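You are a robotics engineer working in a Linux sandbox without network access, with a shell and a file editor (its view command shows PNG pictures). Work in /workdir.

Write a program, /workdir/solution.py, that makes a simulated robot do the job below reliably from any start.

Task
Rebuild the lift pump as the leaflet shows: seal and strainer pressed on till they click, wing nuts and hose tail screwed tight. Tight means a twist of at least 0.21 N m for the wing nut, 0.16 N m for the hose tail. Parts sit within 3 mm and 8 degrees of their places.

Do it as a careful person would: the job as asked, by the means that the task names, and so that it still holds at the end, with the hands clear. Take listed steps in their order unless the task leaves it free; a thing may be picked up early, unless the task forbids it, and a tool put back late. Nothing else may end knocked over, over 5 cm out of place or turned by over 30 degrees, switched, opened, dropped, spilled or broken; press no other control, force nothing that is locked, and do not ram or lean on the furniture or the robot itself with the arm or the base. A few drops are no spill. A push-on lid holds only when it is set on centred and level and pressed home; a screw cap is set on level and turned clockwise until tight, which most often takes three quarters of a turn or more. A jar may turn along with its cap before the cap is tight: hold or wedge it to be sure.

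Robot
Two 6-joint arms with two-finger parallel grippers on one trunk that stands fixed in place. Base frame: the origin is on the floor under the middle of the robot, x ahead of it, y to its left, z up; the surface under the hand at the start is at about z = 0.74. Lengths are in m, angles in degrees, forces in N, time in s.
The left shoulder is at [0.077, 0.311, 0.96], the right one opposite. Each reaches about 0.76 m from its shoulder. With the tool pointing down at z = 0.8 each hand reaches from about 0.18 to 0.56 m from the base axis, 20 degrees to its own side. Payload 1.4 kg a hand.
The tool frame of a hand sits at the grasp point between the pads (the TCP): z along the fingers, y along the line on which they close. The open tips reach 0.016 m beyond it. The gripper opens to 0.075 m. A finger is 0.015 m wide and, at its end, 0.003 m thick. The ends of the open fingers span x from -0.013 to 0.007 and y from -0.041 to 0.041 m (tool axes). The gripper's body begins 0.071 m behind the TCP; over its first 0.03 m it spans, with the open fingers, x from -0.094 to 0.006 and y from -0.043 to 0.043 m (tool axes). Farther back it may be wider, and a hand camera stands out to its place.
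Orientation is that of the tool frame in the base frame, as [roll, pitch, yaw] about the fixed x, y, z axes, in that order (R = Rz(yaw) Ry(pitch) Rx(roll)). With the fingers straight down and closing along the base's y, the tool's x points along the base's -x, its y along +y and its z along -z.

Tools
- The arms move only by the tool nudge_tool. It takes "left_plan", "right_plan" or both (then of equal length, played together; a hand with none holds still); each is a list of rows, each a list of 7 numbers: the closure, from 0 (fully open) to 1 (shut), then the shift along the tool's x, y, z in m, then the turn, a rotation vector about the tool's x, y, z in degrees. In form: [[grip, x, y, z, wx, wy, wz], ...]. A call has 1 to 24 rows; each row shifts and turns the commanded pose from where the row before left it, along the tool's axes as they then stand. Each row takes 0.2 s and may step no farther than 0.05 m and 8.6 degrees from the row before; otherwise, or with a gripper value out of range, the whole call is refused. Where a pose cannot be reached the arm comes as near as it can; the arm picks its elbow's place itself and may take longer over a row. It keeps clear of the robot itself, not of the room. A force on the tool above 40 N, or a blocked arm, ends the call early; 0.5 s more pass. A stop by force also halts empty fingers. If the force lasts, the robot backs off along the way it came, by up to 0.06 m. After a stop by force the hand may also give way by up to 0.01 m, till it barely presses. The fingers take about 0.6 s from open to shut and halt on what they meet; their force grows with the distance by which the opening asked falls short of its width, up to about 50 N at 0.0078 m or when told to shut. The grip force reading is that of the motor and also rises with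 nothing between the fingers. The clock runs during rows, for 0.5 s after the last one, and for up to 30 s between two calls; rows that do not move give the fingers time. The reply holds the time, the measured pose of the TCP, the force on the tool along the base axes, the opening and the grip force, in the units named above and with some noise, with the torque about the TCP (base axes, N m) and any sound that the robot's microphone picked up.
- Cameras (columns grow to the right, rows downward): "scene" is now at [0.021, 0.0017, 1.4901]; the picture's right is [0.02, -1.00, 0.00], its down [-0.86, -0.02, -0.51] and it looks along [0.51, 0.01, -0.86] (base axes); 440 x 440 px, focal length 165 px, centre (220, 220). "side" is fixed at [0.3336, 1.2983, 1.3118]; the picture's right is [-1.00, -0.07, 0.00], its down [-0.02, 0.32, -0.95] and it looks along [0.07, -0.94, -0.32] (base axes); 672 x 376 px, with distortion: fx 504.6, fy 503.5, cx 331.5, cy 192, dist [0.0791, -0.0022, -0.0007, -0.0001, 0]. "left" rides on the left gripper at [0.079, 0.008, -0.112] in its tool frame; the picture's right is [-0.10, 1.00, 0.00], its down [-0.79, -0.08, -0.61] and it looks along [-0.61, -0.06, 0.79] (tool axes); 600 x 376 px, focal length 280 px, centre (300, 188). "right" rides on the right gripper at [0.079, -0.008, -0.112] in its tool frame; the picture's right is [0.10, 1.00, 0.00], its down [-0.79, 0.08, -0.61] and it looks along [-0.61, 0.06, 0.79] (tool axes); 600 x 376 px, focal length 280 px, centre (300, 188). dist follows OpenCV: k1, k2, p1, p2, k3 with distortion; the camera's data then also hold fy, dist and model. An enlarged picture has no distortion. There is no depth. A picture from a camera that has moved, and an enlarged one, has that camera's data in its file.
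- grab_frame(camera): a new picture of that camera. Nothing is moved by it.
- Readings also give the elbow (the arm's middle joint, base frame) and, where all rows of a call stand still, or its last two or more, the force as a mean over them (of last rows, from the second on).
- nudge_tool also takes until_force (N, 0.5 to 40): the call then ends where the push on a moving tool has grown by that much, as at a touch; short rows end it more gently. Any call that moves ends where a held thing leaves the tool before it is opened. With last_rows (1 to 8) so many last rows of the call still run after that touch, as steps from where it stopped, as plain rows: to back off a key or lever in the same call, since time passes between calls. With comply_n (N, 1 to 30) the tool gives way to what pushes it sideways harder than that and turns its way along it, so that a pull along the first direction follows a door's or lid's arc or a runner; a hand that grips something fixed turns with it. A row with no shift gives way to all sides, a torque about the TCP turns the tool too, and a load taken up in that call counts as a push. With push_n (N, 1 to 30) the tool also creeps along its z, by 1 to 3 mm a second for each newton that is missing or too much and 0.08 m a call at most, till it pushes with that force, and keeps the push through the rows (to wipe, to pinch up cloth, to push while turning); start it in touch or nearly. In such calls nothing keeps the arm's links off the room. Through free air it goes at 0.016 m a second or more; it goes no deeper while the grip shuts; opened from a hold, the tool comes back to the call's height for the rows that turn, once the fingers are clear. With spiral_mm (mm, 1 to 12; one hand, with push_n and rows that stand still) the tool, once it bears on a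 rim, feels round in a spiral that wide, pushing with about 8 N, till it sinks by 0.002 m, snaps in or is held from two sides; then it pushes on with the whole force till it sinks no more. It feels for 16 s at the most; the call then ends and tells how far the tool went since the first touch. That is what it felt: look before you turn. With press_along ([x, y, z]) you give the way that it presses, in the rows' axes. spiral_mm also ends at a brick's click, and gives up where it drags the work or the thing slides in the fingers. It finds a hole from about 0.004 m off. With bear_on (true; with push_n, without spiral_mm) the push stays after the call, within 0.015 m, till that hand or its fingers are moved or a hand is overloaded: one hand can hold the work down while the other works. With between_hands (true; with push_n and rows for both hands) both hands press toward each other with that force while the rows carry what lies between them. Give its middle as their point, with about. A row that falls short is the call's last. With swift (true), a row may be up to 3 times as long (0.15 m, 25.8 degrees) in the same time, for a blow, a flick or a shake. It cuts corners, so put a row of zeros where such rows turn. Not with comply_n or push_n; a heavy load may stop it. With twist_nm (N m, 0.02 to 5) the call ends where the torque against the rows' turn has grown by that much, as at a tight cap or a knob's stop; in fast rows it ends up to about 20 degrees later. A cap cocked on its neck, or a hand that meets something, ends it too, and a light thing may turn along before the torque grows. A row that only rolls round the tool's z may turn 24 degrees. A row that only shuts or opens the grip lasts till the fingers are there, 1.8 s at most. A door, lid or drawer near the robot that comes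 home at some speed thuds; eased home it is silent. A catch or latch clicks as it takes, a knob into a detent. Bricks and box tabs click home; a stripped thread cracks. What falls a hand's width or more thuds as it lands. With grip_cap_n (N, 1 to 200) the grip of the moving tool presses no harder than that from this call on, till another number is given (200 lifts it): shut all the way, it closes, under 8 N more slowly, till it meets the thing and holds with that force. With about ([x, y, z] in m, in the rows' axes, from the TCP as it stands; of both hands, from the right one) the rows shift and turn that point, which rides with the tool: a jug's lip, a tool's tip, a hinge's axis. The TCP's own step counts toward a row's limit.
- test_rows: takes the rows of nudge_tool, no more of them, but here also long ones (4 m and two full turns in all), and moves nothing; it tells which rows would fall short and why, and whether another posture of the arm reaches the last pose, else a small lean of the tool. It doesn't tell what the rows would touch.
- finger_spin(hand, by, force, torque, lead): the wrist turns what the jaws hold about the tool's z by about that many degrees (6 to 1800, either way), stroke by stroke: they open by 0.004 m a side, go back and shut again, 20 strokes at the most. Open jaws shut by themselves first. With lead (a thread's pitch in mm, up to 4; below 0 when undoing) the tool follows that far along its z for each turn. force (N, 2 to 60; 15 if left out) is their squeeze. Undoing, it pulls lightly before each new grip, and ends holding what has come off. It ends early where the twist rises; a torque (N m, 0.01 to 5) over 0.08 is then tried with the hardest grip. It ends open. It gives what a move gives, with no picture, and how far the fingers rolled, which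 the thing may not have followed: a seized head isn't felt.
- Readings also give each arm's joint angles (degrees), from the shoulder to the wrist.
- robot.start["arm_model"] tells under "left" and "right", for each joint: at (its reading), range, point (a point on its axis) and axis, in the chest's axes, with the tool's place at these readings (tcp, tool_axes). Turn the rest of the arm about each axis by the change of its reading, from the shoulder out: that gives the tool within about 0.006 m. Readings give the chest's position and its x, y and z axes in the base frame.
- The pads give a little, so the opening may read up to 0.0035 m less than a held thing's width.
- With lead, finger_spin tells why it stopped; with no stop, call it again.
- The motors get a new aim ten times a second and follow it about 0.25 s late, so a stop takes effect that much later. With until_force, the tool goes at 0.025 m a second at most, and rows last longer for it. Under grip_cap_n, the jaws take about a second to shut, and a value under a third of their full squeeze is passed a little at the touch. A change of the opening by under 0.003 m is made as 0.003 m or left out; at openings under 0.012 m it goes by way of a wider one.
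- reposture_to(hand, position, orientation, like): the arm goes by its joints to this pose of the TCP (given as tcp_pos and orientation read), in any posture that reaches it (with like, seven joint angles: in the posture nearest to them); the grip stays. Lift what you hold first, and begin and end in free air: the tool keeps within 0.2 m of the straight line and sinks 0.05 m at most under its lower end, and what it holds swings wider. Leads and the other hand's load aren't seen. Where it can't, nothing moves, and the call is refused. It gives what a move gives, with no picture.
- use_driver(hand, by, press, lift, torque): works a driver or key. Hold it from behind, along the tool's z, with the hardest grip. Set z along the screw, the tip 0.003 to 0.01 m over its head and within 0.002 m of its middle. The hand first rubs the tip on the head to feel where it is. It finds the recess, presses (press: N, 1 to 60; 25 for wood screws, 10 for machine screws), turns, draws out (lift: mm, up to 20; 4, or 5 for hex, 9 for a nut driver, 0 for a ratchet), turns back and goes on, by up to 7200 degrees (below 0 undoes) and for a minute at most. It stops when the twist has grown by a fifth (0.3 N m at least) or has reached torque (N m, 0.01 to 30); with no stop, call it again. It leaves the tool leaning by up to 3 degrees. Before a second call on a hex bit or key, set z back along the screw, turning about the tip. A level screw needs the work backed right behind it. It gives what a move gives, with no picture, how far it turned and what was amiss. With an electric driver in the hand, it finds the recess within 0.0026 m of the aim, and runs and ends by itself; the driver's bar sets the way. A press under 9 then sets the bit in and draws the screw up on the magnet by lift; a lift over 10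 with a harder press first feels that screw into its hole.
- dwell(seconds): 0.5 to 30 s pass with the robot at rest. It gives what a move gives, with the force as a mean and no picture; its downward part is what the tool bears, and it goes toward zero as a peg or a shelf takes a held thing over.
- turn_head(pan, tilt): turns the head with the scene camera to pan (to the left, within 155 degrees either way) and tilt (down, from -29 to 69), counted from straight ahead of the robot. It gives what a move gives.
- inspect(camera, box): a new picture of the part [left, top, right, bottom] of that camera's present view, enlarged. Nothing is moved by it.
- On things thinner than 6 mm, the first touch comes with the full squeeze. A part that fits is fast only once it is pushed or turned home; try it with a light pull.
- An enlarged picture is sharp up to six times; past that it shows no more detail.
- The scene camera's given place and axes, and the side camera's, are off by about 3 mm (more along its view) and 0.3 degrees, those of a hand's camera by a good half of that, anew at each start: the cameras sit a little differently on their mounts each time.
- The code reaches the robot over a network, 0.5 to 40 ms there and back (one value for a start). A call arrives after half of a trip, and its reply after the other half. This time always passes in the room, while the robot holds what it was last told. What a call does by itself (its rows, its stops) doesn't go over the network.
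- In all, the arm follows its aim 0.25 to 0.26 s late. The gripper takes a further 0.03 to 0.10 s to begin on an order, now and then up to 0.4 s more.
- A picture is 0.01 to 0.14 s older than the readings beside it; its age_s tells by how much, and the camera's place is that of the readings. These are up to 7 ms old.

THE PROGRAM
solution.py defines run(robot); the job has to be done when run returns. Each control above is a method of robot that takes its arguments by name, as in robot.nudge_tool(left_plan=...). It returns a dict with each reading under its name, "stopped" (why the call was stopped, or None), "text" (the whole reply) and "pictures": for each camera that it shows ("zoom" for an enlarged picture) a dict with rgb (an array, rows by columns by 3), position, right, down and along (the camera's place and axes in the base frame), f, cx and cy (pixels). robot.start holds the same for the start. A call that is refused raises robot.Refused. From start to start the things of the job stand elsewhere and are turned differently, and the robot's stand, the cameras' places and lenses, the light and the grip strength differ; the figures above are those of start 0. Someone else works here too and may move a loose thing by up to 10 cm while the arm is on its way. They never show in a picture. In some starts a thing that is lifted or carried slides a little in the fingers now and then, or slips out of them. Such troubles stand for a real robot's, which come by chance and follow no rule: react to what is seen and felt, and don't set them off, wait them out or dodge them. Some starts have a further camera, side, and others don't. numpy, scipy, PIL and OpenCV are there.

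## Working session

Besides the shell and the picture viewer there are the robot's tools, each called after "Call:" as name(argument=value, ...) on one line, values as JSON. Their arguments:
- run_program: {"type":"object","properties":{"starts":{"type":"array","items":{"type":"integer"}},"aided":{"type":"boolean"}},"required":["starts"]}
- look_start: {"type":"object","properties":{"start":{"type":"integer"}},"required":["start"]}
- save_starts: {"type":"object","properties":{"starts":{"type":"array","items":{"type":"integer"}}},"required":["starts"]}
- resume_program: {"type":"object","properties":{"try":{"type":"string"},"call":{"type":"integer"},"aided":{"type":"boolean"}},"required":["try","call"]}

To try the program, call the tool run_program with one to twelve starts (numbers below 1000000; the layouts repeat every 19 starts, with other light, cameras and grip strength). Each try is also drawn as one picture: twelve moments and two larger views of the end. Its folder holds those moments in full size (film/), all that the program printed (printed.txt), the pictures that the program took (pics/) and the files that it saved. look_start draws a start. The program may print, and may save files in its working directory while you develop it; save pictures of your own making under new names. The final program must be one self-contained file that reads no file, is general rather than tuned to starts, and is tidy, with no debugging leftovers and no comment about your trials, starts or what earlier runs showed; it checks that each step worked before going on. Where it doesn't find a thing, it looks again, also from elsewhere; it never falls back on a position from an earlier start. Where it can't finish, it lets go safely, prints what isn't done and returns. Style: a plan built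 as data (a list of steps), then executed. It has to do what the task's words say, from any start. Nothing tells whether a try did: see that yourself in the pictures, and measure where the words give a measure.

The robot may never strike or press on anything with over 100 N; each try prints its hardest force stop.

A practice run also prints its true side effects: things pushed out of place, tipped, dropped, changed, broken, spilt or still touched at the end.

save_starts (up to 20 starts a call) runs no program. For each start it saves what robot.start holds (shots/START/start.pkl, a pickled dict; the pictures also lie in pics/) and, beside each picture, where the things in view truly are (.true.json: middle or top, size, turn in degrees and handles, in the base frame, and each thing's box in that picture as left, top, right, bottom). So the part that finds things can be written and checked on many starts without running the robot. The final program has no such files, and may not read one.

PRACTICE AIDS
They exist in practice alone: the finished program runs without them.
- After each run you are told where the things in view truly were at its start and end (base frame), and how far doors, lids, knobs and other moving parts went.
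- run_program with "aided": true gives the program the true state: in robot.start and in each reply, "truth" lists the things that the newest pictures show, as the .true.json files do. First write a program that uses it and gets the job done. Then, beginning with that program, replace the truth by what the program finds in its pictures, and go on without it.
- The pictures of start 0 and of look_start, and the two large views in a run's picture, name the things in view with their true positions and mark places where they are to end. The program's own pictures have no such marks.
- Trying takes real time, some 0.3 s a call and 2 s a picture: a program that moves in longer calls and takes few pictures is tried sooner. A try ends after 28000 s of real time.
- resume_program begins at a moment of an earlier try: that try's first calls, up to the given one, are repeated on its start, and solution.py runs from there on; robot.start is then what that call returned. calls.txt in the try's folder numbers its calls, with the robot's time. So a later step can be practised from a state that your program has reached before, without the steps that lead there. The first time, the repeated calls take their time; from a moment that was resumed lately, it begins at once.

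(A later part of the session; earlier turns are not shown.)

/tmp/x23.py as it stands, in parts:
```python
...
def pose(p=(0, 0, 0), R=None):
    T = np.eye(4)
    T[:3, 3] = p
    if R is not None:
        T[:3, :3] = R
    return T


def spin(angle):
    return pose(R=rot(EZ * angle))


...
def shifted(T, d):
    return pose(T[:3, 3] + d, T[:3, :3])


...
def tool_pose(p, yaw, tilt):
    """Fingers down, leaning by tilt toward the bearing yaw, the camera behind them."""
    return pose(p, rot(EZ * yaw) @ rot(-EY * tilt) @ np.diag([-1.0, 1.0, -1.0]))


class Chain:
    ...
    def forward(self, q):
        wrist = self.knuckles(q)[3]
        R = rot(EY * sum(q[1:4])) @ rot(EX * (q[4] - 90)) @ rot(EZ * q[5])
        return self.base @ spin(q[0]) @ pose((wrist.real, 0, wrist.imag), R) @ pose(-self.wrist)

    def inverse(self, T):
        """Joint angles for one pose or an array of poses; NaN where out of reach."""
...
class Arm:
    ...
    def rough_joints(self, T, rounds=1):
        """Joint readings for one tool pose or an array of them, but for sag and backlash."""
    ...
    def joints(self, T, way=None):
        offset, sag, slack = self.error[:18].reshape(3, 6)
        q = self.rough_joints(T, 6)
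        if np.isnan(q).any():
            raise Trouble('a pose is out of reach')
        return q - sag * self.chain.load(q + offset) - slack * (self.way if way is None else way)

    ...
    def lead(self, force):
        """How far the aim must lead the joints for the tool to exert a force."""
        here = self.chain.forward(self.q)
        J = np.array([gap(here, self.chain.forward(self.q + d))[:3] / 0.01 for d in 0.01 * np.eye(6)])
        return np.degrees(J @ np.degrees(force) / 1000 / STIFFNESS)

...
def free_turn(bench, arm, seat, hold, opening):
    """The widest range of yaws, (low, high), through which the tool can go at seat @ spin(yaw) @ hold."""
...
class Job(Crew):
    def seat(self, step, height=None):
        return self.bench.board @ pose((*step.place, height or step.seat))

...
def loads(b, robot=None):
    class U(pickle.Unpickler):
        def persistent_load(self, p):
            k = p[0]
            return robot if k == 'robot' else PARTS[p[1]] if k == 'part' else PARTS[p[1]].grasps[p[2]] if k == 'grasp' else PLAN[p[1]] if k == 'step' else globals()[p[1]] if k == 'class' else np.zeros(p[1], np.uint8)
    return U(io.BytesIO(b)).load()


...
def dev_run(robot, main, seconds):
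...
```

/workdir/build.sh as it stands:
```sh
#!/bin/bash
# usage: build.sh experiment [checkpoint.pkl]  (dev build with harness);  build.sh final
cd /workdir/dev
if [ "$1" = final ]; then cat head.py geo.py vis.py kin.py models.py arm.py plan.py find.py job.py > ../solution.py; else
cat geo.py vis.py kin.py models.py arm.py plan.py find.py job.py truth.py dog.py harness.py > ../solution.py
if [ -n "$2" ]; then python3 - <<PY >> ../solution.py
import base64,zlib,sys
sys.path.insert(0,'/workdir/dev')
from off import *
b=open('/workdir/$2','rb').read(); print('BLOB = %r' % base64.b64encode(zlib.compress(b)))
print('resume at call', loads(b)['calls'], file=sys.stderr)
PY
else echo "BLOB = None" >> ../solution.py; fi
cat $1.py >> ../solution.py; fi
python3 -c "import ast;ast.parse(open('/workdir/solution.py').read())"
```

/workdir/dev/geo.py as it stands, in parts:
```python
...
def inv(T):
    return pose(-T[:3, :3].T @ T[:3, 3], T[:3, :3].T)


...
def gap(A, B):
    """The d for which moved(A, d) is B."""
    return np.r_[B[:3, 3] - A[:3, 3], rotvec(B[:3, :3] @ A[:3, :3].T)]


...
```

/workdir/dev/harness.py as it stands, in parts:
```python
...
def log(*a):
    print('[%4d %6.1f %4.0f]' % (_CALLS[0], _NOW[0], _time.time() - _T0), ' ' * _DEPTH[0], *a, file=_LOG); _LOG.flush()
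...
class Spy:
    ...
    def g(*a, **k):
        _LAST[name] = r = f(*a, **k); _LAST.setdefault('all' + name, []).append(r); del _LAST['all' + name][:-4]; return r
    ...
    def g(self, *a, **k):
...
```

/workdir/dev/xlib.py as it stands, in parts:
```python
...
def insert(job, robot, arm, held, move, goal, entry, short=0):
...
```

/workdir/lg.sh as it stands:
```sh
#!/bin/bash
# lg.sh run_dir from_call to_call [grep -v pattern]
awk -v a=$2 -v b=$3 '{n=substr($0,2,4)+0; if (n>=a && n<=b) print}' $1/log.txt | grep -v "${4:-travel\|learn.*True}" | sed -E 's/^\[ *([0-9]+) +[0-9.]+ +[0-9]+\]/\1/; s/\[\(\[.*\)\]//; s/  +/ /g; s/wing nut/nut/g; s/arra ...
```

```bash
cd /workdir && W=230 ./lg.sh runs/036_start47 405 428 "zzz" | grep -v "  try"; echo; W=230 ./lg.sh runs/036_start40 368 380 zzz; echo;  W=200 ./lg.sh runs/036_start92 556 610 "learn.*True\|File\|raise" | head -50
```

```text
405 learn left True 0.63 n239 [-1.26 0.22 -0.06 -0.05 -0.15 0.06] q3 52 
406 held True nut 0.45 [-0.71 -0.07 0.97 -1.41 -2.28 -1.88] open 28.5 world nut mid [530.7 40.4 869.7] tilt 2 yaw -54 o078
408 learn left True 0.62 n244 [-0.38 0.38 0.18 -0.03 -0.04 0.04] q3 53 
409 held True nut 0.46 [-0.26 -0.01 0.52 0.13 0.23 0.28] open 28.5 world nut mid [533.2 40.5 858.2] tilt 0 yaw -55 o079
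410 try [ 0.21 -0.06 -0.9 0.03 0.18 0.24] trim [-0.07 0.19 -0.27 -0.3 0.1 -0.03]
411 try [ 0.25 0.23 -1.29 0.31 0.21 0.06] trim [ 0.02 -0.13 -0.88 -0.25 0. 0.01]
412 try [ 0.26 0.39 -1.68 0.57 -0.02 -0. ] trim [ 0.05 -0.3 -1.15 -0.35 -0. -0.06]
413 try [ 0.18 0.71 -2.17 1.02 0.13 0.07] trim [ 0.08 -0.47 -1.2 -0.52 -0.1 -0.13]
414 try [ 0.3 0.31 -1.32 0.43 0.1 -0.12] trim [ 0.06 -0.7 -1.2 -0.8 -0.09 -0.14]
414 settle [-2.48 0.69 -2.43 0.41 0.57 -0.28] tries 5
416 feel_in True [-0.16 1.59 -0.45] calls 2 F [-7.6, 5.8, -1.1]
417 started p [525. 34.9 854.4] yaw 31 tilt 29 side -0 -> p [535.5 47.5 853.8] yaw -94 tilt 30 side 1 z 83.1
418 <nudge_tool {}> left hand out of reach, approached as far as the arm can: row 1 (row 1: the arm can't take that pose from this posture; short by 0.0 m and 4.0 degrees)
418 !! run Stopped the arm fell short 
418 RECOVER
423 STEP 5 nut again 1
424 travel left p [498.9 57.2 933.2] yaw -29 tilt 30 side 0
426 learn left True 0.72 n285 [ 1.3 -0.21 0.5 -0. -0.11 0.03] q3 79 
427 on seat nut True 0.37 [ 0.06 0.13 6.98 0.3 -0.29 -3.81] 4] yaw -28 tilt 31 side -0 [] o080
427 SCREW
428 travel left p [529.5 37. 887.4] yaw 36 tilt 30 side 0

370 learn right True 0.51 n432 [-4.79 1.85 -0.27 -0.04 0.47 0.65] q3 46 o076
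371 on seat nut True 0.30 [-0.06 0.07 5.87 -0.05 -0.49 72.07] 7.5] yaw 92 tilt 35 side 1 [] o077
374 learn right True 0.57 n414 [-4.73 1.59 0.81 -0.08 0.53 0.48] q3 45 o078
375 on seat nut True 0.28 [ -0.46 -0.01 7.56 -0.83 -0.43 138.21] 9.6] yaw 92 tilt 35 side 1 [] o079
377 <nudge_tool {'swift': True}> right hand out of reach, approached as far as the arm can: row 1 (row 1: the arm can't take that pose from this posture; short by 0.0 m and 3.0 degrees)
377 !! run Stopped the arm fell short 
377 RECOVER

557 SURVEY board [345.88 15.21 754. ] -0.3 leaflet [538. -0.] -5 o094
557 strainer mid [512.3 -35.5 751. ] tilt 180 yaw -3
557 hose tail mid [456. 319.6 771.8] tilt 1 yaw 10
557 poppet mid [306.7 361. 759. ] tilt 0 yaw -6
557 runners-up [('strainer', ([ 206., -100., 765.])), ('hose tail', ([266., 191., 780.])), ('hose tail', ([265., 256., 780.]))]
557 travel left p [180.9 16.7 901.5] yaw -130 tilt -0 side 0
559 travel left p [174.9 40.9 906.7] yaw -108 tilt -0 side 0
563 sight True nut mid [170.1 28.2 746.8] tilt 91 yaw 99 moved [ 0.32 0.53 -0.06 18.37 3.74 -1.47] ['0.33/0.80/0.62', '0.48/0.78/0.80'] [] o095
563 choose ('right', 'p [172.8 28.1 758.1] yaw 9 tilt -21 side 3', 'w 29/45', ([-4.5, 0. , 10.5]), 'detour', '', 'c32 0.6s')
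564 travel right p [172.8 28.1 803.1] yaw 9 tilt -21 side 3
566 <nudge_tool {}> right hand out of reach, approached as far as the arm can: row 14 (row 14: the arm would meet the robot's body; short by 0.011 m and 2.0 degrees)
566 !! run Stopped the arm fell short 
566 RECOVER
571 STEP 6 nut again 1
571 LOCATE nut
571 travel left p [174.9 41.9 906.5] yaw -108 tilt -0 side 0
575 sight True nut mid [170.2 28.5 746.9] tilt 90 yaw 99 moved [ 0.09 0.36 0.01 0.02 -0.7 -0.07] ['0.43/0.79/0.74', '0.50/0.80/0.82'] [] o096
575 choose ('right', 'p [172.7 28.4 758.3] yaw 9 tilt -20 side 2', 'w 29/45', ([-4.5, 0. , 10.5]), 'detour', '', 'c32 0.6s')
576 travel right p [172.7 28.4 803.3] yaw 9 tilt -20 side 2
578 <nudge_tool {}> right hand out of reach, approached as far as the arm can: row 14 (row 14: the arm would meet the robot's body; short by 0.006 m and 1.0 degrees)
578 !! run Stopped the arm fell short 
578 RECOVER
582 <nudge_tool {}> right hand out of reach, approached as far as the arm can: row 1 (row 1: the arm would meet the robot's body; short by 0.005 m and 0.0 degrees)
582 !! run Stopped the arm fell short 
582 RECOVER
584 !! recover Refused it found no way there; nothing moved Traceback (most recent call last):
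584 RECOVER
588 STEP 6 nut again 2
588 LOCATE nut
588 travel left p [175.2 42. 906.1] yaw -108 tilt -0 side 0
592 sight True nut mid [170.4 28.4 746.8] tilt 90 yaw 99 moved [ 0.22 -0.1 -0.05 -0.55 0.37 0.1 ] ['0.40/0.79/0.71', '0.50/0.80/0.83'] [] o097
592 choose ('right', 'p [173. 28.5 758.2] yaw 9 tilt -20 side 2', 'w 29/45', ([-4.5, 0. , 10.5]), 'detour', '', 'c35 0.6s')
593 travel right p [173. 28.5 803.2] yaw 9 tilt -20 side 2
596 choose ('right', 'p [173. 28.5 758.2] yaw 9 tilt -20 side 2', 'w 29/45', ([-4.5, 0. , 10.5]), 'detour', '', 'c35 0.6s')
596 TAKE nut mid [170.4 28.4 746.8] tilt 90 yaw 99
599 sight False nut mid [170.4 28.4 746.8] tilt 90 yaw 99 moved [0. 0. 0. 0. 0. 0.] ['0.00/0.00/-1.00'] o098
602 grip right 0.0 -> 28.4
604 held True nut 0.47 [ 2.4 1.04 2.54 -14.12 -0.11 -0.21] open 28.4 world nut mid [182.9 21.3 788. ] tilt 93 yaw -87 [] o099
604 SET DOWN
604 travel right p [ 414.2 -177.8 798.8] yaw 13 tilt 55 side 0
```

```bash
cd /workdir && grep "STEP\|!!" runs/036_start91/log.txt | cut -c1-150; W=170 ./lg.sh runs/036_start91 215 232 "learn.*True"; grep -n "started" runs/036_start91/log.txt | cut -c1-60
```

```text
[  39   61.4  216]  STEP 0 seal again 0
[  83  109.8  289]  STEP 1 impeller again 0
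[ 117  150.6  367]  STEP 2 gasket again 0
[ 145  178.3  411]  STEP 3 cover again 0
[ 177  216.6  475]  STEP 4 wing nut again 0
[ 228  286.1  589]       !! run Stopped stopped in row 4 (left hand): the held thing left the tool; the commanded pose is now the measured one 
[ 233  293.5  595]  STEP 4 wing nut again 1
[ 369  490.9 1166]       !! run Stopped stopped in row 4 (right hand): the torque grew by the amount asked; the commanded pose is now the measured one
[ 411  545.4 1465]       !! run Stopped stopped in row 7 (right hand): the torque grew by the amount asked; the commanded pose is now the measured one
[ 443  572.7 1606]       !! run Stopped stopped in row 4 (right hand): the torque grew by the amount asked; the commanded pose is now the measured one
[ 468  594.1 1680]       !! run Stopped stopped in row 3 (right hand): the torque grew by the amount asked; the commanded pose is now the measured one
[ 498  620.5 1790]       !! run Stopped stopped in row 3 (right hand): the torque grew by the amount asked; the commanded pose is now the measured one
[ 520  638.5 1850]  STEP 5 wing nut again 0
[ 663  856.2 2287]       !! run Stopped stopped in row 9 (left hand): the torque grew by the amount asked; the commanded pose is now the measured one 
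[ 687  887.3 2400]       !! run Stopped stopped in row 10 (left hand): the torque grew by the amount asked; the commanded pose is now the measured one
[ 699  899.1 2449]       !! run Stopped stopped in row 3 (left hand): the torque grew by the amount asked; the commanded pose is now the measured one 
[ 707  905.3 2472]       !! run Stopped stopped in row 1 (left hand): the held thing left the tool; the commanded pose is now the measured one 
[ 729  924.9 2527]       !! run Stopped stopped in row 2 (left hand): the torque grew by the amount asked; the commanded pose is now the measured one 
[ 741  935.4 2559]       !! run Stopped stopped in row 2 (left hand): the torque grew by the amount asked; the commanded pose is now the measured one 
[ 761  950.9 2601]  STEP 6 wing nut again 0
[ 773  977.6 2641]  !! carry_out Trouble the wing nut cannot be got at 
[ 776  984.4 2646]  STEP 6 wing nut again 1
[ 779  988.5 2652]  !! carry_out Trouble the wing nut cannot be got at 
[ 782  995.3 2656]  STEP 6 wing nut again 2
[ 785  999.4 2662]  !! carry_out Trouble the wing nut cannot be got at 
[ 788 1006.3 2667]  STEP 6 wing nut again 3
[ 791 1010.4 2673]  !! carry_out Trouble the wing nut cannot be got at 
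[ 794 1017.3 2677]  STEP 6 wing nut again 4
[ 797 1021.4 2683]  !! carry_out Trouble the wing nut cannot be got at 
215 sight True nut mid [ 447.3 -124.7 758.8] tilt 94 yaw -79 moved [-0.15 -0.75 -1.26 -0.52 -1.72 -0.45] ['0.40/0.79/0.70'] o042
217 grip left 0.0 -> 28.3
219 held True nut 0.40 [ -0.03 -0.48 0.32 -12.03 4.57 -12.05] open 28.3 world nut mid [ 447. -123.9 793.5] tilt 97 yaw 103 [] o043
219 PUT ON
219 travel left p [533.8 -27.9 876.9] yaw 16 tilt 54 side 2
223 held True nut 0.34 [-0.24 0.08 0.6 -7.47 0.02 -4.75] open 28.3 world nut mid [546.9 -20.4 867.2] tilt 1 yaw -65 o044
226 held True nut 0.35 [-0.24 -0.07 0.3 0.83 0.1 0.47] open 28.3 world nut mid [546.5 -21.2 855.5] tilt 0 yaw -65 o045
227 try [-0.03 0.61 -0.44 0.49 0.13 -0.31] trim [-0.13 -0.15 0.08 0.05 0. -0.1 ]
227 settle [ 0.01 0.56 0.65 0.01 -0.11 -0.26] tries 1
228 <nudge_tool {}> stopped in row 4 (left hand): the held thing left the tool; the commanded pose is now the measured one
228 !! run Stopped stopped in row 4 (left hand): the held thing left the tool; the commanded pose is now the measured one 
228 RECOVER
241:[ 289  362.7  724]    started p [544.8 -29.9 853.7] yaw 
466:[ 572  706.7 1953]    started p [575.2  37.2 853.7] yaw 
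```

```bash
cd /workdir && W=150 ./lg.sh runs/036_start91 289 520 "learn.*True\|<nudge\|!! run" | grep -v "lag" | cut -c1-110 | head -70; W=150 ./lg.sh runs/036_start91 365 392 "learn.*True\|<nudge\|!! run" | grep "lag" | tr '\n' ';' | cut -c1-900
```

```text
289 started p [544.8 -29.9 853.7] yaw 81 tilt 40 side -2 -> p [540.9 -23.8 852. ] yaw -21 tilt 41 side -1 z 82
293 on seat nut True 0.38 [ 0.12 0.17 5.12 -0.48 0.11 159.19] 7] yaw -21 tilt 41 side -2 [] o058
293 SCREW
294 travel right p [545.1 -30. 885.3] yaw 85 tilt 40 side 0
298 on seat nut True 0.40 [ 0.5 -0.03 7.82 0.75 -1.71 156.75] 0.9] yaw 85 tilt 40 side 1 [] o059
302 on seat nut True 0.34 [-0.22 0.1 6.5 -0.12 -0.78 53.19] 9.4] yaw 85 tilt 40 side 0 [] o060
306 on seat nut True 0.41 [ -0.17 -0.01 6.63 0.49 -1.27 141.18] .6] yaw 85 tilt 40 side -0 [] o061
310 on seat nut True 0.35 [-0.19 0.01 5.82 0.84 -1. 53.49] 0.3] yaw 85 tilt 40 side 0 [] o062
314 on seat nut True 0.41 [ -0.13 -0.01 5.9 0.34 -1.19 142.03] 7.6] yaw 85 tilt 40 side 0 [] o063
318 on seat nut True 0.35 [-0.17 0.05 5.31 0.63 -0.76 52.75] 6.8] yaw 85 tilt 40 side 0 [] o064
322 on seat nut True 0.42 [ -0.2 -0.02 6.05 0.43 -1.38 141.78] .2] yaw 85 tilt 40 side -0 [] o065
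326 on seat nut True 0.37 [-0.17 -0.05 4.87 0.25 -0.7 52.85] .3] yaw 85 tilt 40 side -0 [] o066
330 on seat nut True 0.42 [ 0.12 -0.14 5.35 0.57 -1.2 138.28] 6.6] yaw 85 tilt 40 side 0 [] o067
334 on seat nut True 0.37 [-0.09 -0. 4.38 0.13 -0.66 53. ] 1.9] yaw 85 tilt 40 side 0 [] o068
338 on seat nut True 0.40 [ -0.07 0.1 4.1 0.17 0.14 142.28] 8.3] yaw 85 tilt 40 side 0 [] o069
342 on seat nut True 0.38 [-0.09 0.02 3.85 0.48 -0.62 52.85] 8.1] yaw 85 tilt 40 side 0 [] o070
346 on seat nut True 0.39 [ -0.17 0.08 3.4 0.08 -0. 142.24] 8.6] yaw 85 tilt 40 side 0 [] o071
350 on seat nut True 0.39 [-0.11 0.04 3.35 0.42 -0.67 52.56] .5] yaw 85 tilt 40 side -0 [] o072
354 on seat nut True 0.42 [ -0.13 0.12 3.01 0.3 0.57 141.32] 5.4] yaw 85 tilt 40 side 0 [] o073
358 on seat nut True 0.39 [-0.07 0.04 2.89 0.64 -0.75 53.45] 6.3] yaw 85 tilt 40 side 0 [] o074
360 tighten 0
363 on seat nut True 0.43 [ -0.04 -0.07 3.1 0.68 -1.3 155.01] 5.3] yaw 85 tilt 40 side 0 [] o075
367 on seat nut True 0.39 [-0.06 0.03 2.35 0.4 -0.76 54.43] .1] yaw 85 tilt 40 side -0 [] o076
386 tighten 0.15309413422725054
389 on seat nut True 0.42 [ 0.15 -0.08 2.98 1.16 0.29 -1.56] .6] yaw 85 tilt 40 side -0 [] o077
391 tighten 0
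394 on seat nut True 0.36 [-0.1 0.02 1.71 0.05 -1.5 73.48] 4.4] yaw 85 tilt 40 side 0 [] o078
396 tighten 0
399 on seat nut True 0.43 [ 0.28 -0.02 1.79 0.29 -1.54 155.36] 4.7] yaw 85 tilt 40 side 0 [] o079
401 tighten 0
404 on seat nut True 0.36 [ 0.25 -0. 1.43 0.41 -0.07 63.11] 6.3] yaw 85 tilt 40 side 0 [] o080
406 tighten 0
409 on seat nut True 0.44 [ 0.28 0.01 1.18 0.33 -1.66 157.8 ] 5.8] yaw 84 tilt 40 side 0 [] o081
424 tighten 0.6423346987922491
427 on seat nut True 0.28 [-0.25 0.01 0.83 -0.24 -0.21 77.38] .2] yaw 85 tilt 40 side -0 [] o082
438 tighten 0.029430461227701717
441 on seat nut True 0.28 [-0.11 0.06 0.59 -0.67 -0.05 63.59] .9] yaw 84 tilt 40 side -0 [] o083
449 tighten 0.34707929235676366
452 on seat nut True 0.34 [-0.12 0.03 0.78 -0.94 -0.06 57.41] 2.6] yaw 84 tilt 40 side 0 [] o084
463 tighten 0.08250337956723117
466 on seat nut True 0.35 [-0.12 -0.06 0.67 -0.44 -0.42 46.69] .6] yaw 85 tilt 40 side -0 [] o085
479 tighten 0.3418902522039536
482 on seat nut True 0.31 [-0.17 0.05 1.03 1.34 -1.08 21.49] 1.6] yaw 85 tilt 40 side 0 [] o086
493 tighten 0.022801383942614037
496 on seat nut True 0.34 [-0.05 0.02 0.99 1.25 -0.65 16.99] .8] yaw 85 tilt 40 side -0 [] o087
503 tighten 0.5005438596325102
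506 on seat nut True 0.35 [-0.15 -0.04 1.19 0.95 -0.4 11.87] .9] yaw 84 tilt 40 side -0 [] o088
517 tighten 0.4428198008734233
520 on seat nut True 0.37 [-0.04 0. 0.38 0.67 -0.77 12.39] .7] yaw -11 tilt 38 side 0 [] o089
520 STEP 5 nut again 0
520 LOCATE nut
370 lag 0.84 twist 0.18 open 12.7 wring -0.04;371 lag 0.93 twist 0.07 open 12.8 wring -0.02;372 lag 0.56 twist 0.08 open 12.7 wring -0.10;373 lag 0.57 twist 0.06 open 12.7 wring -0.10;374 lag 0.88 twist 0.18 open 12.7 wring -0.03;375 lag 0.83 twist 0.19 open 12.7 wring -0.04;376 lag 1.09 twist 0.28 open 12.7 wring 0.02;377 lag 1.11 twist 0.27 open 12.7 wring 0.03;378 lag 1.21 twist 0.21 open 12.6 wring 0.05;379 lag 0.97 twist 0.12 open 12.4 wring -0.01;380 lag 1.08 twist 0.12 open 12.0 wring 0.02;381 lag 1.20 twist 0.22 open 12.0 wring 0.04;382 lag 1.28 twist 0.33 open 12.0 wring 0.06;383 lag 1.69 twist 0.25 open 12.0 wring 0.15;384 lag 0.32 twist 0.18 open 12.0 wring -0.15;385 lag 0.83 twist 0.07 open 41.9 wring -0.04;391 lag 0.62 twist 0.12 open 28.3 wring -0.09;
```

```bash
cd /workdir && cat > dev/x24.py <<'E'
def main(job):
    r = job.robot
    for arm in job.arms:
        ch = arm.chain
        log(arm.hand, 'stretched', np.degrees(np.angle(ch.bones[1] / ch.bones[0])), 'low', ch.low, 'high', ch.high)
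        side = np.sign(ch.base[1, 3])
        for yaw, tilt in ((-94 * side, 30), (-92 * side, 35), (-20 * side, 40), (30 * side, 50), (-20 * side, 15)):
            qs = []
            for x in range(440, 700, 6):
                q = ch.inverse(tool_pose((x, 40 * side, 854), yaw, tilt))
                if np.isfinite(q).all(): qs.append(q)
            qs = qs[-22:]
            keep = arm.aim.copy()
            poses = [ch.forward(arm.aim)] + [ch.forward(q) for q in qs]
            rows = [[0.0, *(g[:3] / 1000).tolist(), *g[3:].tolist()] for g in (gap(np.eye(4), inv(a) @ b) for a, b in zip(poses, poses[1:]))]
            try:
                rep = r._r.test_rows(**{arm.hand + '_plan': rows})
                log(yaw, tilt, 'elbow', np.array(qs)[:, 2].round(0).astype(int).tolist(), 'last', qs[-1].round(), '\n', rep['text'][:700])
            except Exception as e: log(e)
def run(robot): dev_run(robot, main, 300)
E
./build.sh x24
```

```text
(no output)
```

Call:
run_program(starts=[47])

```text
start 47: the program ran to its end; ended at 0 s after 10 calls; force stops 0; side effects: none; picture: runs/042_start47/film.png
truly, at the start (base frame, m): pump impeller middle [0.42, 0.2, 0.769], turned -90.0 degrees; pump gasket middle [0.53, 0.184, 0.764], turned -90.0 degrees; pump cover middle [0.507, -0.162, 0.766], turned -40.0 degrees; valve poppet middle [0.632, 0.304, 0.759], turned 95.0 degrees; shaft seal middle [0.42, 0.135, 0.765], turned -90.0 degrees; wing nut middle [0.348, -0.201, 0.747], turned 9.0 degrees; wing nut middle [0.386, -0.094, 0.761], turned -94.0 degrees; wing nut middle [0.346, -0.28, 0.747], turned 70.0 degrees; inlet strainer middle [0.459, -0.295, 0.751], turned -129.0 degrees; hose tail middle [0.575, 0.257, 0.772], turned 103.0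 degrees; pump motor middle [0.495, 0.03, 0.797], turned -90.0 degrees; lift pump kit board middle [0.495, 0.02, 0.753], turned -90.0 degrees
truly, at the end (base frame, m): pump impeller middle [0.42, 0.2, 0.769], turned -90.0 degrees; pump gasket middle [0.53, 0.184, 0.764], turned -90.0 degrees; pump cover middle [0.507, -0.162, 0.766], turned -40.0 degrees; valve poppet middle [0.632, 0.304, 0.759], turned 95.0 degrees; shaft seal middle [0.42, 0.135, 0.765], turned -90.0 degrees; wing nut middle [0.348, -0.201, 0.747], turned 9.0 degrees; wing nut middle [0.386, -0.094, 0.761], turned -94.0 degrees; wing nut middle [0.346, -0.28, 0.747], turned 70.0 degrees; inlet strainer middle [0.459, -0.295, 0.751], turned -129.0 degrees; hose tail middle [0.575, 0.257, 0.772], turned 103.0 degrees; pump motor middle [0.495, 0.03, 0.797], turned -90.0 degrees; lift pump kit board middle [0.495, 0.02, 0.753], turned -90.0 degrees
```

```bash
cd /workdir && cut -c1-520 runs/042_start47/log.txt | head -24
```

```text
[   0    0.0    0]  left stretched 13.74020667387634 low [-148.  -88.    2.  -88.    2. -118.] high [173. 118. 175.  88. 178. 118.]
[   0    0.0    0]  -94.0 30 elbow [84, 82, 80, 78, 75, 73, 70, 68, 65, 62, 59, 56, 53, 49, 45, 40, 34, 25] last [-24.  69.  25.  74. 118.  67.] 
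 every row is in reach
[   0    0.0    0]  -92.0 35 elbow [89, 87, 85, 83, 80, 78, 76, 74, 71, 68, 66, 63, 60, 57, 53, 49, 45, 40, 34, 25] last [-22.  70.  25.  71. 123.  66.] 
 every row is in reach
[   0    0.0    0]  -20.0 40 elbow [90, 88, 86, 84, 82, 80, 78, 76, 74, 71, 69, 66, 64, 61, 58, 55, 51, 47, 43, 38, 32, 21] last [-24.  75.  21.  45.  87.  -3.] 
 every row is in reach
[   0    0.0    0]  30.0 50 elbow [81, 80, 78, 77, 75, 73, 72, 70, 68, 66, 64, 61, 59, 56, 54, 51, 48, 44, 40, 35, 29, 15] last [-33.  78.  15.  59.  47. -52.] 
 every row is in reach
[   0    0.0    1]  -20.0 15 elbow [75, 73, 71, 69, 67, 64, 62, 59, 56, 53, 50, 46, 41, 36, 30, 14] last [-29.  74.  14.  77.  88.  -9.] 
 every row is in reach
[   0    0.0    1]  right stretched 13.765978606749215 low [-148.  -88.    2.  -88.    2. -118.] high [173. 118. 175.  88. 178. 118.]
[   0    0.0    1]  94.0 30 elbow [84, 82, 80, 77, 75, 73, 70, 68, 65, 62, 59, 56, 53, 49, 45, 40, 34, 25] last [ 24.  70.  25.  74.  62. -67.] 
 every row is in reach
[   0    0.0    1]  92.0 35 elbow [89, 87, 85, 83, 80, 78, 76, 73, 71, 68, 66, 63, 60, 57, 53, 49, 45, 40, 34, 25] last [ 22.  70.  25.  72.  57. -66.] 
 every row is in reach
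[   0    0.0    1]  20.0 40 elbow [90, 88, 86, 84, 82, 80, 78, 76, 74, 71, 69, 66, 64, 61, 58, 55, 51, 47, 43, 38, 32, 20] last [24. 75. 20. 45. 93.  3.] 
 every row is in reach
[   0    0.0    1]  -30.0 50 elbow [83, 81, 80, 78, 77, 75, 73, 72, 70, 68, 66, 64, 61, 59, 56, 54, 51, 48, 44, 40, 35, 29] last [ 34.  71.  29.  52. 133.  53.] 
 every row is in reach
[   0    0.0    1]  20.0 15 elbow [75, 73, 71, 69, 67, 64, 62, 59, 56, 53, 50, 46, 41, 36, 30] last [29. 67. 30. 69. 92.  9.] 
 every row is in reach
[   0    0.0    1]  END
```

```bash
cd /workdir && cat dev/off.py | head -30; cat > t72.py <<'E'
import sys; sys.path.insert(0,'dev')
from off import *
for f,k,p,yaw,tilt in (('runs/036_start47/ck_5_1.pkl',0,(535.5,47.5,853.8),-94,30),('runs/036_start40/ck_5_1.pkl',1,(533,-3,853.8),-15,35),('runs/036_start40/ck_5_1.pkl',1,(533,-10,853.8),92,35)):
    job=loads(open(f,'rb').read())['job']; arm=job.arms[k]
    q=arm.joints(tool_pose(p,yaw,tilt)); arm.q=q
    print(q, arm.lead(-2.5*EZ), arm.error[:6], arm.error[36:])
E
python3 t72.py; W=230 ./lg.sh runs/036_start40 352 378 "zzz" | grep -v "  try" | cut -c1-150
```

```text
# offline helpers
import pickle, sys, json, glob, time, os
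sys.path.insert(0, '/workdir/dev')
for _f in ('geo', 'vis', 'kin', 'models', 'arm', 'plan', 'find', 'job', 'truth'):
    if os.path.exists(f'/workdir/dev/{_f}.py'): exec(compile(open(f'/workdir/dev/{_f}.py').read(), f'/workdir/dev/{_f}.py', 'exec'))
from mont import mont
np.set_printoptions(precision=2, suppress=True, linewidth=170)
def draw(p, items, scale=1, others=(), spacing=5):
    im = cv2.resize(np.clip(p.smooth, 0, 255).astype(np.uint8)[:, :, ::-1], None, fx=scale, fy=scale, interpolation=cv2.INTER_CUBIC)
    for k, (shape, T) in enumerate(items):
        P, n = p.outline(shape, T, others, spacing=spacing)
        for u in (p.project(apply(T, P)) + 0.5) * scale - 0.5:
            cv2.circle(im, tuple(np.round(u * 16).astype(int)), 10, [(255, 0, 255), (0, 255, 0), (255, 255, 0), (0, 0, 255)][k % 4], -1, cv2.LINE_AA, 4)
    return im
def all_edges(shape, eye, step):
    return np.vstack([s.edges(eye, step)[0] for s in shape.solids])
def fit_params(make, par, groups, free, sigma=1.0, rounds=(6, 4, 3, 2, 2), verbose=True):
    """groups: list of dict(pics, T, others, mean, cov). Joint GN on poses and shape parameters."""
    from scipy.spatial import cKDTree
    par = dict(par); p0 = dict(par); m = len(free)
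    for reach in rounds:
        shape = make(**par)
        pert = [make(**{**par, k: par[k] + 1e-4}) for k in free]
        H = np.eye(m) / sigma ** 2; g = np.array([p0[k] - par[k] for k in free]) / sigma ** 2
        back = []; ag = 0; n_all = 0
        for G in groups:
            T = G['T']; A = np.zeros((6 + m, 6 + m)); b = np.zeros(6 + m)
            for p in G['pics']:
                P, n = p.outline(shape, T, G.get('others', ()), spacing=4)
                if len(P) < 5: continue
[-23.78  56.85  48.01  58.74 119.15  63.51] [ 0.    1.07  0.62  0.5  -0.64 -0.03] [ 0.21 -0.03 -1.11  5.96 -0.82  4.14] [-0.23  0.16 -0.06 -0.1   0.   -0.05 -0.02  0.02 -0.03]
[ 37.79  51.33  60.21  39.36 116.11  44.88] [ 0.    1.11  0.69  0.9  -0.57 -0.04] [0.15 0.17 0.37 5.96 0.98 2.86] [-0.74  0.22 -0.06  0.28 -0.01 -0.06  0.04  0.   -0.  ]
[ 25.81  57.65  47.62  52.29  57.03 -64.03] [0.   1.12 0.66 0.74 0.76 0.08] [0.15 0.17 0.37 5.96 0.98 2.86] [-0.74  0.22 -0.06  0.28 -0.01 -0.06  0.04  0.   -0.  ]
353 learn right True 0.64 n372 [-3.3 1.11 -0.5 -0.16 0.62 0.55] q3 46 o072
354 held True nut 0.43 [-0.14 0.05 0.32 0.79 0.11 1.42] open 28.4 world nut mid [529.1 -2.8 870.3] tilt 1 yaw -14 o073
356 learn right True 0.55 n449 [-0.45 0.45 0.68 0.04 -0.01 0. ] q3 51 
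357 held True nut 0.42 [-0.08 -0.02 0.15 0.2 -0.4 0. ] open 28.4 world nut mid [533.7 -8. 855.6] tilt 1 yaw -14 o074
358 try [ 0.23 -0.93 0.85 -0.41 0.45 0.36] trim [-0.03 -0.06 -0.3 -0.3 -0.18 0.01]
359 try [ 0.29 -1.32 0.94 -0.45 0.4 0.45] trim [ 0.01 0.2 0.06 -0.09 -0.02 0.06]
360 try [ 0.2 -1.3 1.51 -1.05 0.22 0.21] trim [0.1 0.76 0.5 0.15 0.12 0.18]
360 settle [-0.39 0.21 1.31 -0.15 0.16 -0.17] tries 3
361 feel_in True [ 0.51 0.41 -0.4 ] calls 1 F [5.0, 1.5, 0.9]
362 started p [532.4 -13.5 854.9] yaw 78 tilt 29 side 0 -> p [529.3 -9.3 853.7] yaw -19 tilt 29 side -0 z 82.4
365 learn right True 0.69 n260 [-1.75 1.37 -0.31 0.03 0.51 0.46] q3 38 
366 on seat nut True 0.35 [-0.05 0.07 6.58 -0.18 -0.28 71.83] 3] yaw -18 tilt 28 side -1 [] o075
366 SCREW
367 travel right p [533.5 -13.1 886.9] yaw 92 tilt 35 side 0
370 learn right True 0.51 n432 [-4.79 1.85 -0.27 -0.04 0.47 0.65] q3 46 o076
371 on seat nut True 0.30 [-0.06 0.07 5.87 -0.05 -0.49 72.07] 7.5] yaw 92 tilt 35 side 1 [] o077
374 learn right True 0.57 n414 [-4.73 1.59 0.81 -0.08 0.53 0.48] q3 45 o078
375 on seat nut True 0.28 [ -0.46 -0.01 7.56 -0.83 -0.43 138.21] 9.6] yaw 92 tilt 35 side 1 [] o079
377 <nudge_tool {'swift': True}> right hand out of reach, approached as far as the arm can: row 1 (row 1: the arm can't take that pose from this postu
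377 !! run Stopped the arm fell short 
377 RECOVER
```

```bash
cd /workdir && cat > t73.py <<'E'
import sys; sys.path.insert(0,'dev')
from off import *
for f in ('runs/036_start47/ck_5_0.pkl','runs/036_start40/ck_5_0.pkl','runs/036_start91/ck_5_0.pkl','runs/036_start91/ck_4_0.pkl'):
    job=loads(open(f,'rb').read())['job']; step=job.todo[0]; seat=job.seat(step)
    print(f, seat[:3,3])
    for arm in job.arms:
      for tilt in (20,30,40,45,50,55):
        hold = tool_pose(7.5 * EZ, 0, tilt) @ pose((1.5 - min(tilt, 45) / 8, 0, -13))
        low,high=free_turn(job.bench,arm,shifted(seat,3*EZ),hold,TURNING_OPENING)
        if high==low: continue
        yaws=np.arange(low,high+1,5); T=shifted(seat,6*EZ)@np.array([spin(y) for y in yaws])@hold
        q=arm.rough_joints(T,6)[:,2]; qh=arm.rough_joints(pose(30*EZ)@T,6)[:,2]
        print('  ',arm.hand,tilt,'range %.0f'%(high-low),'q3 min %.0f max %.0f hover min %.0f'%(q.min(),q.max(),qh.min()),' >45: %d >50: %d >55: %d >60: %d'%tuple(5*(q>a).sum()-5 for a in (45,50,55,60)))
E
python3 t73.py; grep -h "on seat wing" runs/036_start91/log.txt | awk '{print $1,$2,$(NF-7),$(NF-6),$(NF-5),$(NF-4)}' | sed -n 38,42p; grep "learn" runs/036_start91/log.txt | sed -n '100,175p' | sed -E 's/ +/ /g' | awk 'NR%4==0' | cut -c1-110
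```

```text
runs/036_start47/ck_5_0.pkl [533.14  39.71 830.5 ]
   left 20 range 80 q3 min 49 max 58 hover min 28  >45: 80 >50: 70 >55: 40 >60: -5
   left 30 range 130 q3 min 49 max 80 hover min 32  >45: 130 >50: 120 >55: 120 >60: 110
   left 40 range 140 q3 min 52 max 96 hover min 41  >45: 140 >50: 140 >55: 130 >60: 130
   left 45 range 140 q3 min 56 max 103 hover min 48  >45: 140 >50: 140 >55: 140 >60: 130
   left 50 range 145 q3 min 46 max 110 hover min 25  >45: 145 >50: 140 >55: 140 >60: 135
   left 55 range 60 q3 min 48 max 114 hover min 35  >45: 60 >50: 55 >55: 55 >60: 55
   right 30 range 20 q3 min 45 max 46 hover min 37  >45: 15 >50: -5 >55: -5 >60: -5
   right 40 range 90 q3 min 48 max 71 hover min 42  >45: 90 >50: 80 >55: 70 >60: 60
   right 45 range 100 q3 min 51 max 80 hover min 45  >45: 100 >50: 100 >55: 90 >60: 80
   right 50 range 110 q3 min 51 max 88 hover min 46  >45: 110 >50: 110 >55: 100 >60: 90
   right 55 range 90 q3 min 66 max 94 hover min 62  >45: 90 >50: 90 >55: 90 >60: 90
runs/036_start40/ck_5_0.pkl [533.33  -8.03 830.5 ]
   left 30 range 90 q3 min 47 max 64 hover min 38  >45: 90 >50: 80 >55: 60 >60: 40
   left 40 range 120 q3 min 46 max 84 hover min 38  >45: 120 >50: 110 >55: 105 >60: 100
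   left 45 range 125 q3 min 45 max 91 hover min 37  >45: 120 >50: 120 >55: 110 >60: 110
   left 50 range 130 q3 min 48 max 98 hover min 42  >45: 130 >50: 125 >55: 120 >60: 115
   left 55 range 130 q3 min 53 max 105 hover min 48  >45: 130 >50: 130 >55: 125 >60: 120
   right 30 range 105 q3 min 45 max 72 hover min 29  >45: 100 >50: 100 >55: 90 >60: 75
   right 40 range 130 q3 min 45 max 90 hover min 33  >45: 130 >50: 120 >55: 115 >60: 110
   right 45 range 130 q3 min 51 max 97 hover min 44  >45: 130 >50: 130 >55: 120 >60: 120
   right 50 range 135 q3 min 44 max 104 hover min 28  >45: 130 >50: 130 >55: 130 >60: 125
   right 55 range 140 q3 min 46 max 110 hover min 39  >45: 140 >50: 130 >55: 130 >60: 125
runs/036_start91/ck_5_0.pkl [583.74  41.61 830.5 ]
   left 40 range 90 q3 min 46 max 69 hover min 37  >45: 90 >50: 80 >55: 70 >60: 60
   left 45 range 100 q3 min 49 max 79 hover min 42  >45: 100 >50: 90 >55: 90 >60: 80
   left 50 range 110 q3 min 48 max 87 hover min 42  >45: 110 >50: 100 >55: 100 >60: 90
   left 55 range 50 q3 min 45 max 93 hover min 38  >45: 45 >50: 45 >55: 45 >60: 40
   right 45 range 50 q3 min 45 max 55 hover min 40  >45: 50 >50: 30 >55: -5 >60: -5
   right 50 range 70 q3 min 48 max 66 hover min 43  >45: 70 >50: 60 >55: 50 >60: 40
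   right 55 range 85 q3 min 45 max 75 hover min 40  >45: 85 >50: 80 >55: 70 >60: 60
runs/036_start91/ck_4_0.pkl [545.6  -24.37 830.5 ]
   left 40 range 90 q3 min 46 max 70 hover min 38  >45: 90 >50: 80 >55: 70 >60: 60
   left 45 range 100 q3 min 49 max 79 hover min 42  >45: 100 >50: 90 >55: 90 >60: 80
   left 50 range 110 q3 min 49 max 87 hover min 43  >45: 110 >50: 100 >55: 100 >60: 90
   left 55 range 50 q3 min 44 max 93 hover min 37  >45: 45 >50: 45 >55: 45 >60: 40
   right 30 range 70 q3 min 44 max 55 hover min 37  >45: 60 >50: 40 >55: 0 >60: -5
   right 40 range 110 q3 min 43 max 77 hover min 37  >45: 105 >50: 100 >55: 90 >60: 80
   right 45 range 120 q3 min 42 max 85 hover min 36  >45: 110 >50: 110 >55: 100 >60: 95
   right 50 range 120 q3 min 48 max 93 hover min 43  >45: 120 >50: 115 >55: 110 >60: 105
   right 55 range 110 q3 min 42 max 99 hover min 37  >45: 105 >50: 105 >55: 100 >60: 100
[ 593 yaw 19 tilt 40
[ 597 yaw 19 tilt 40
[ 601 yaw 19 tilt 40
[ 605 yaw 19 tilt 40
[ 609 yaw 19 tilt 40
[ 726 921.2 2516] learn left True 0.67 n215 [ 0.64 0.21 0.51 -0.02 0.03 -0. ] q3 46 
[ 772 977.6 2639] learn left True 1.00 n64 [-0.14 0. -0.22 0. 0.02 0.01] q3 56 
[ 796 1021.4 2681] learn left True 0.99 n61 [-0.29 0.01 -0.45 0.02 0.02 -0. ] q3 54 
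```

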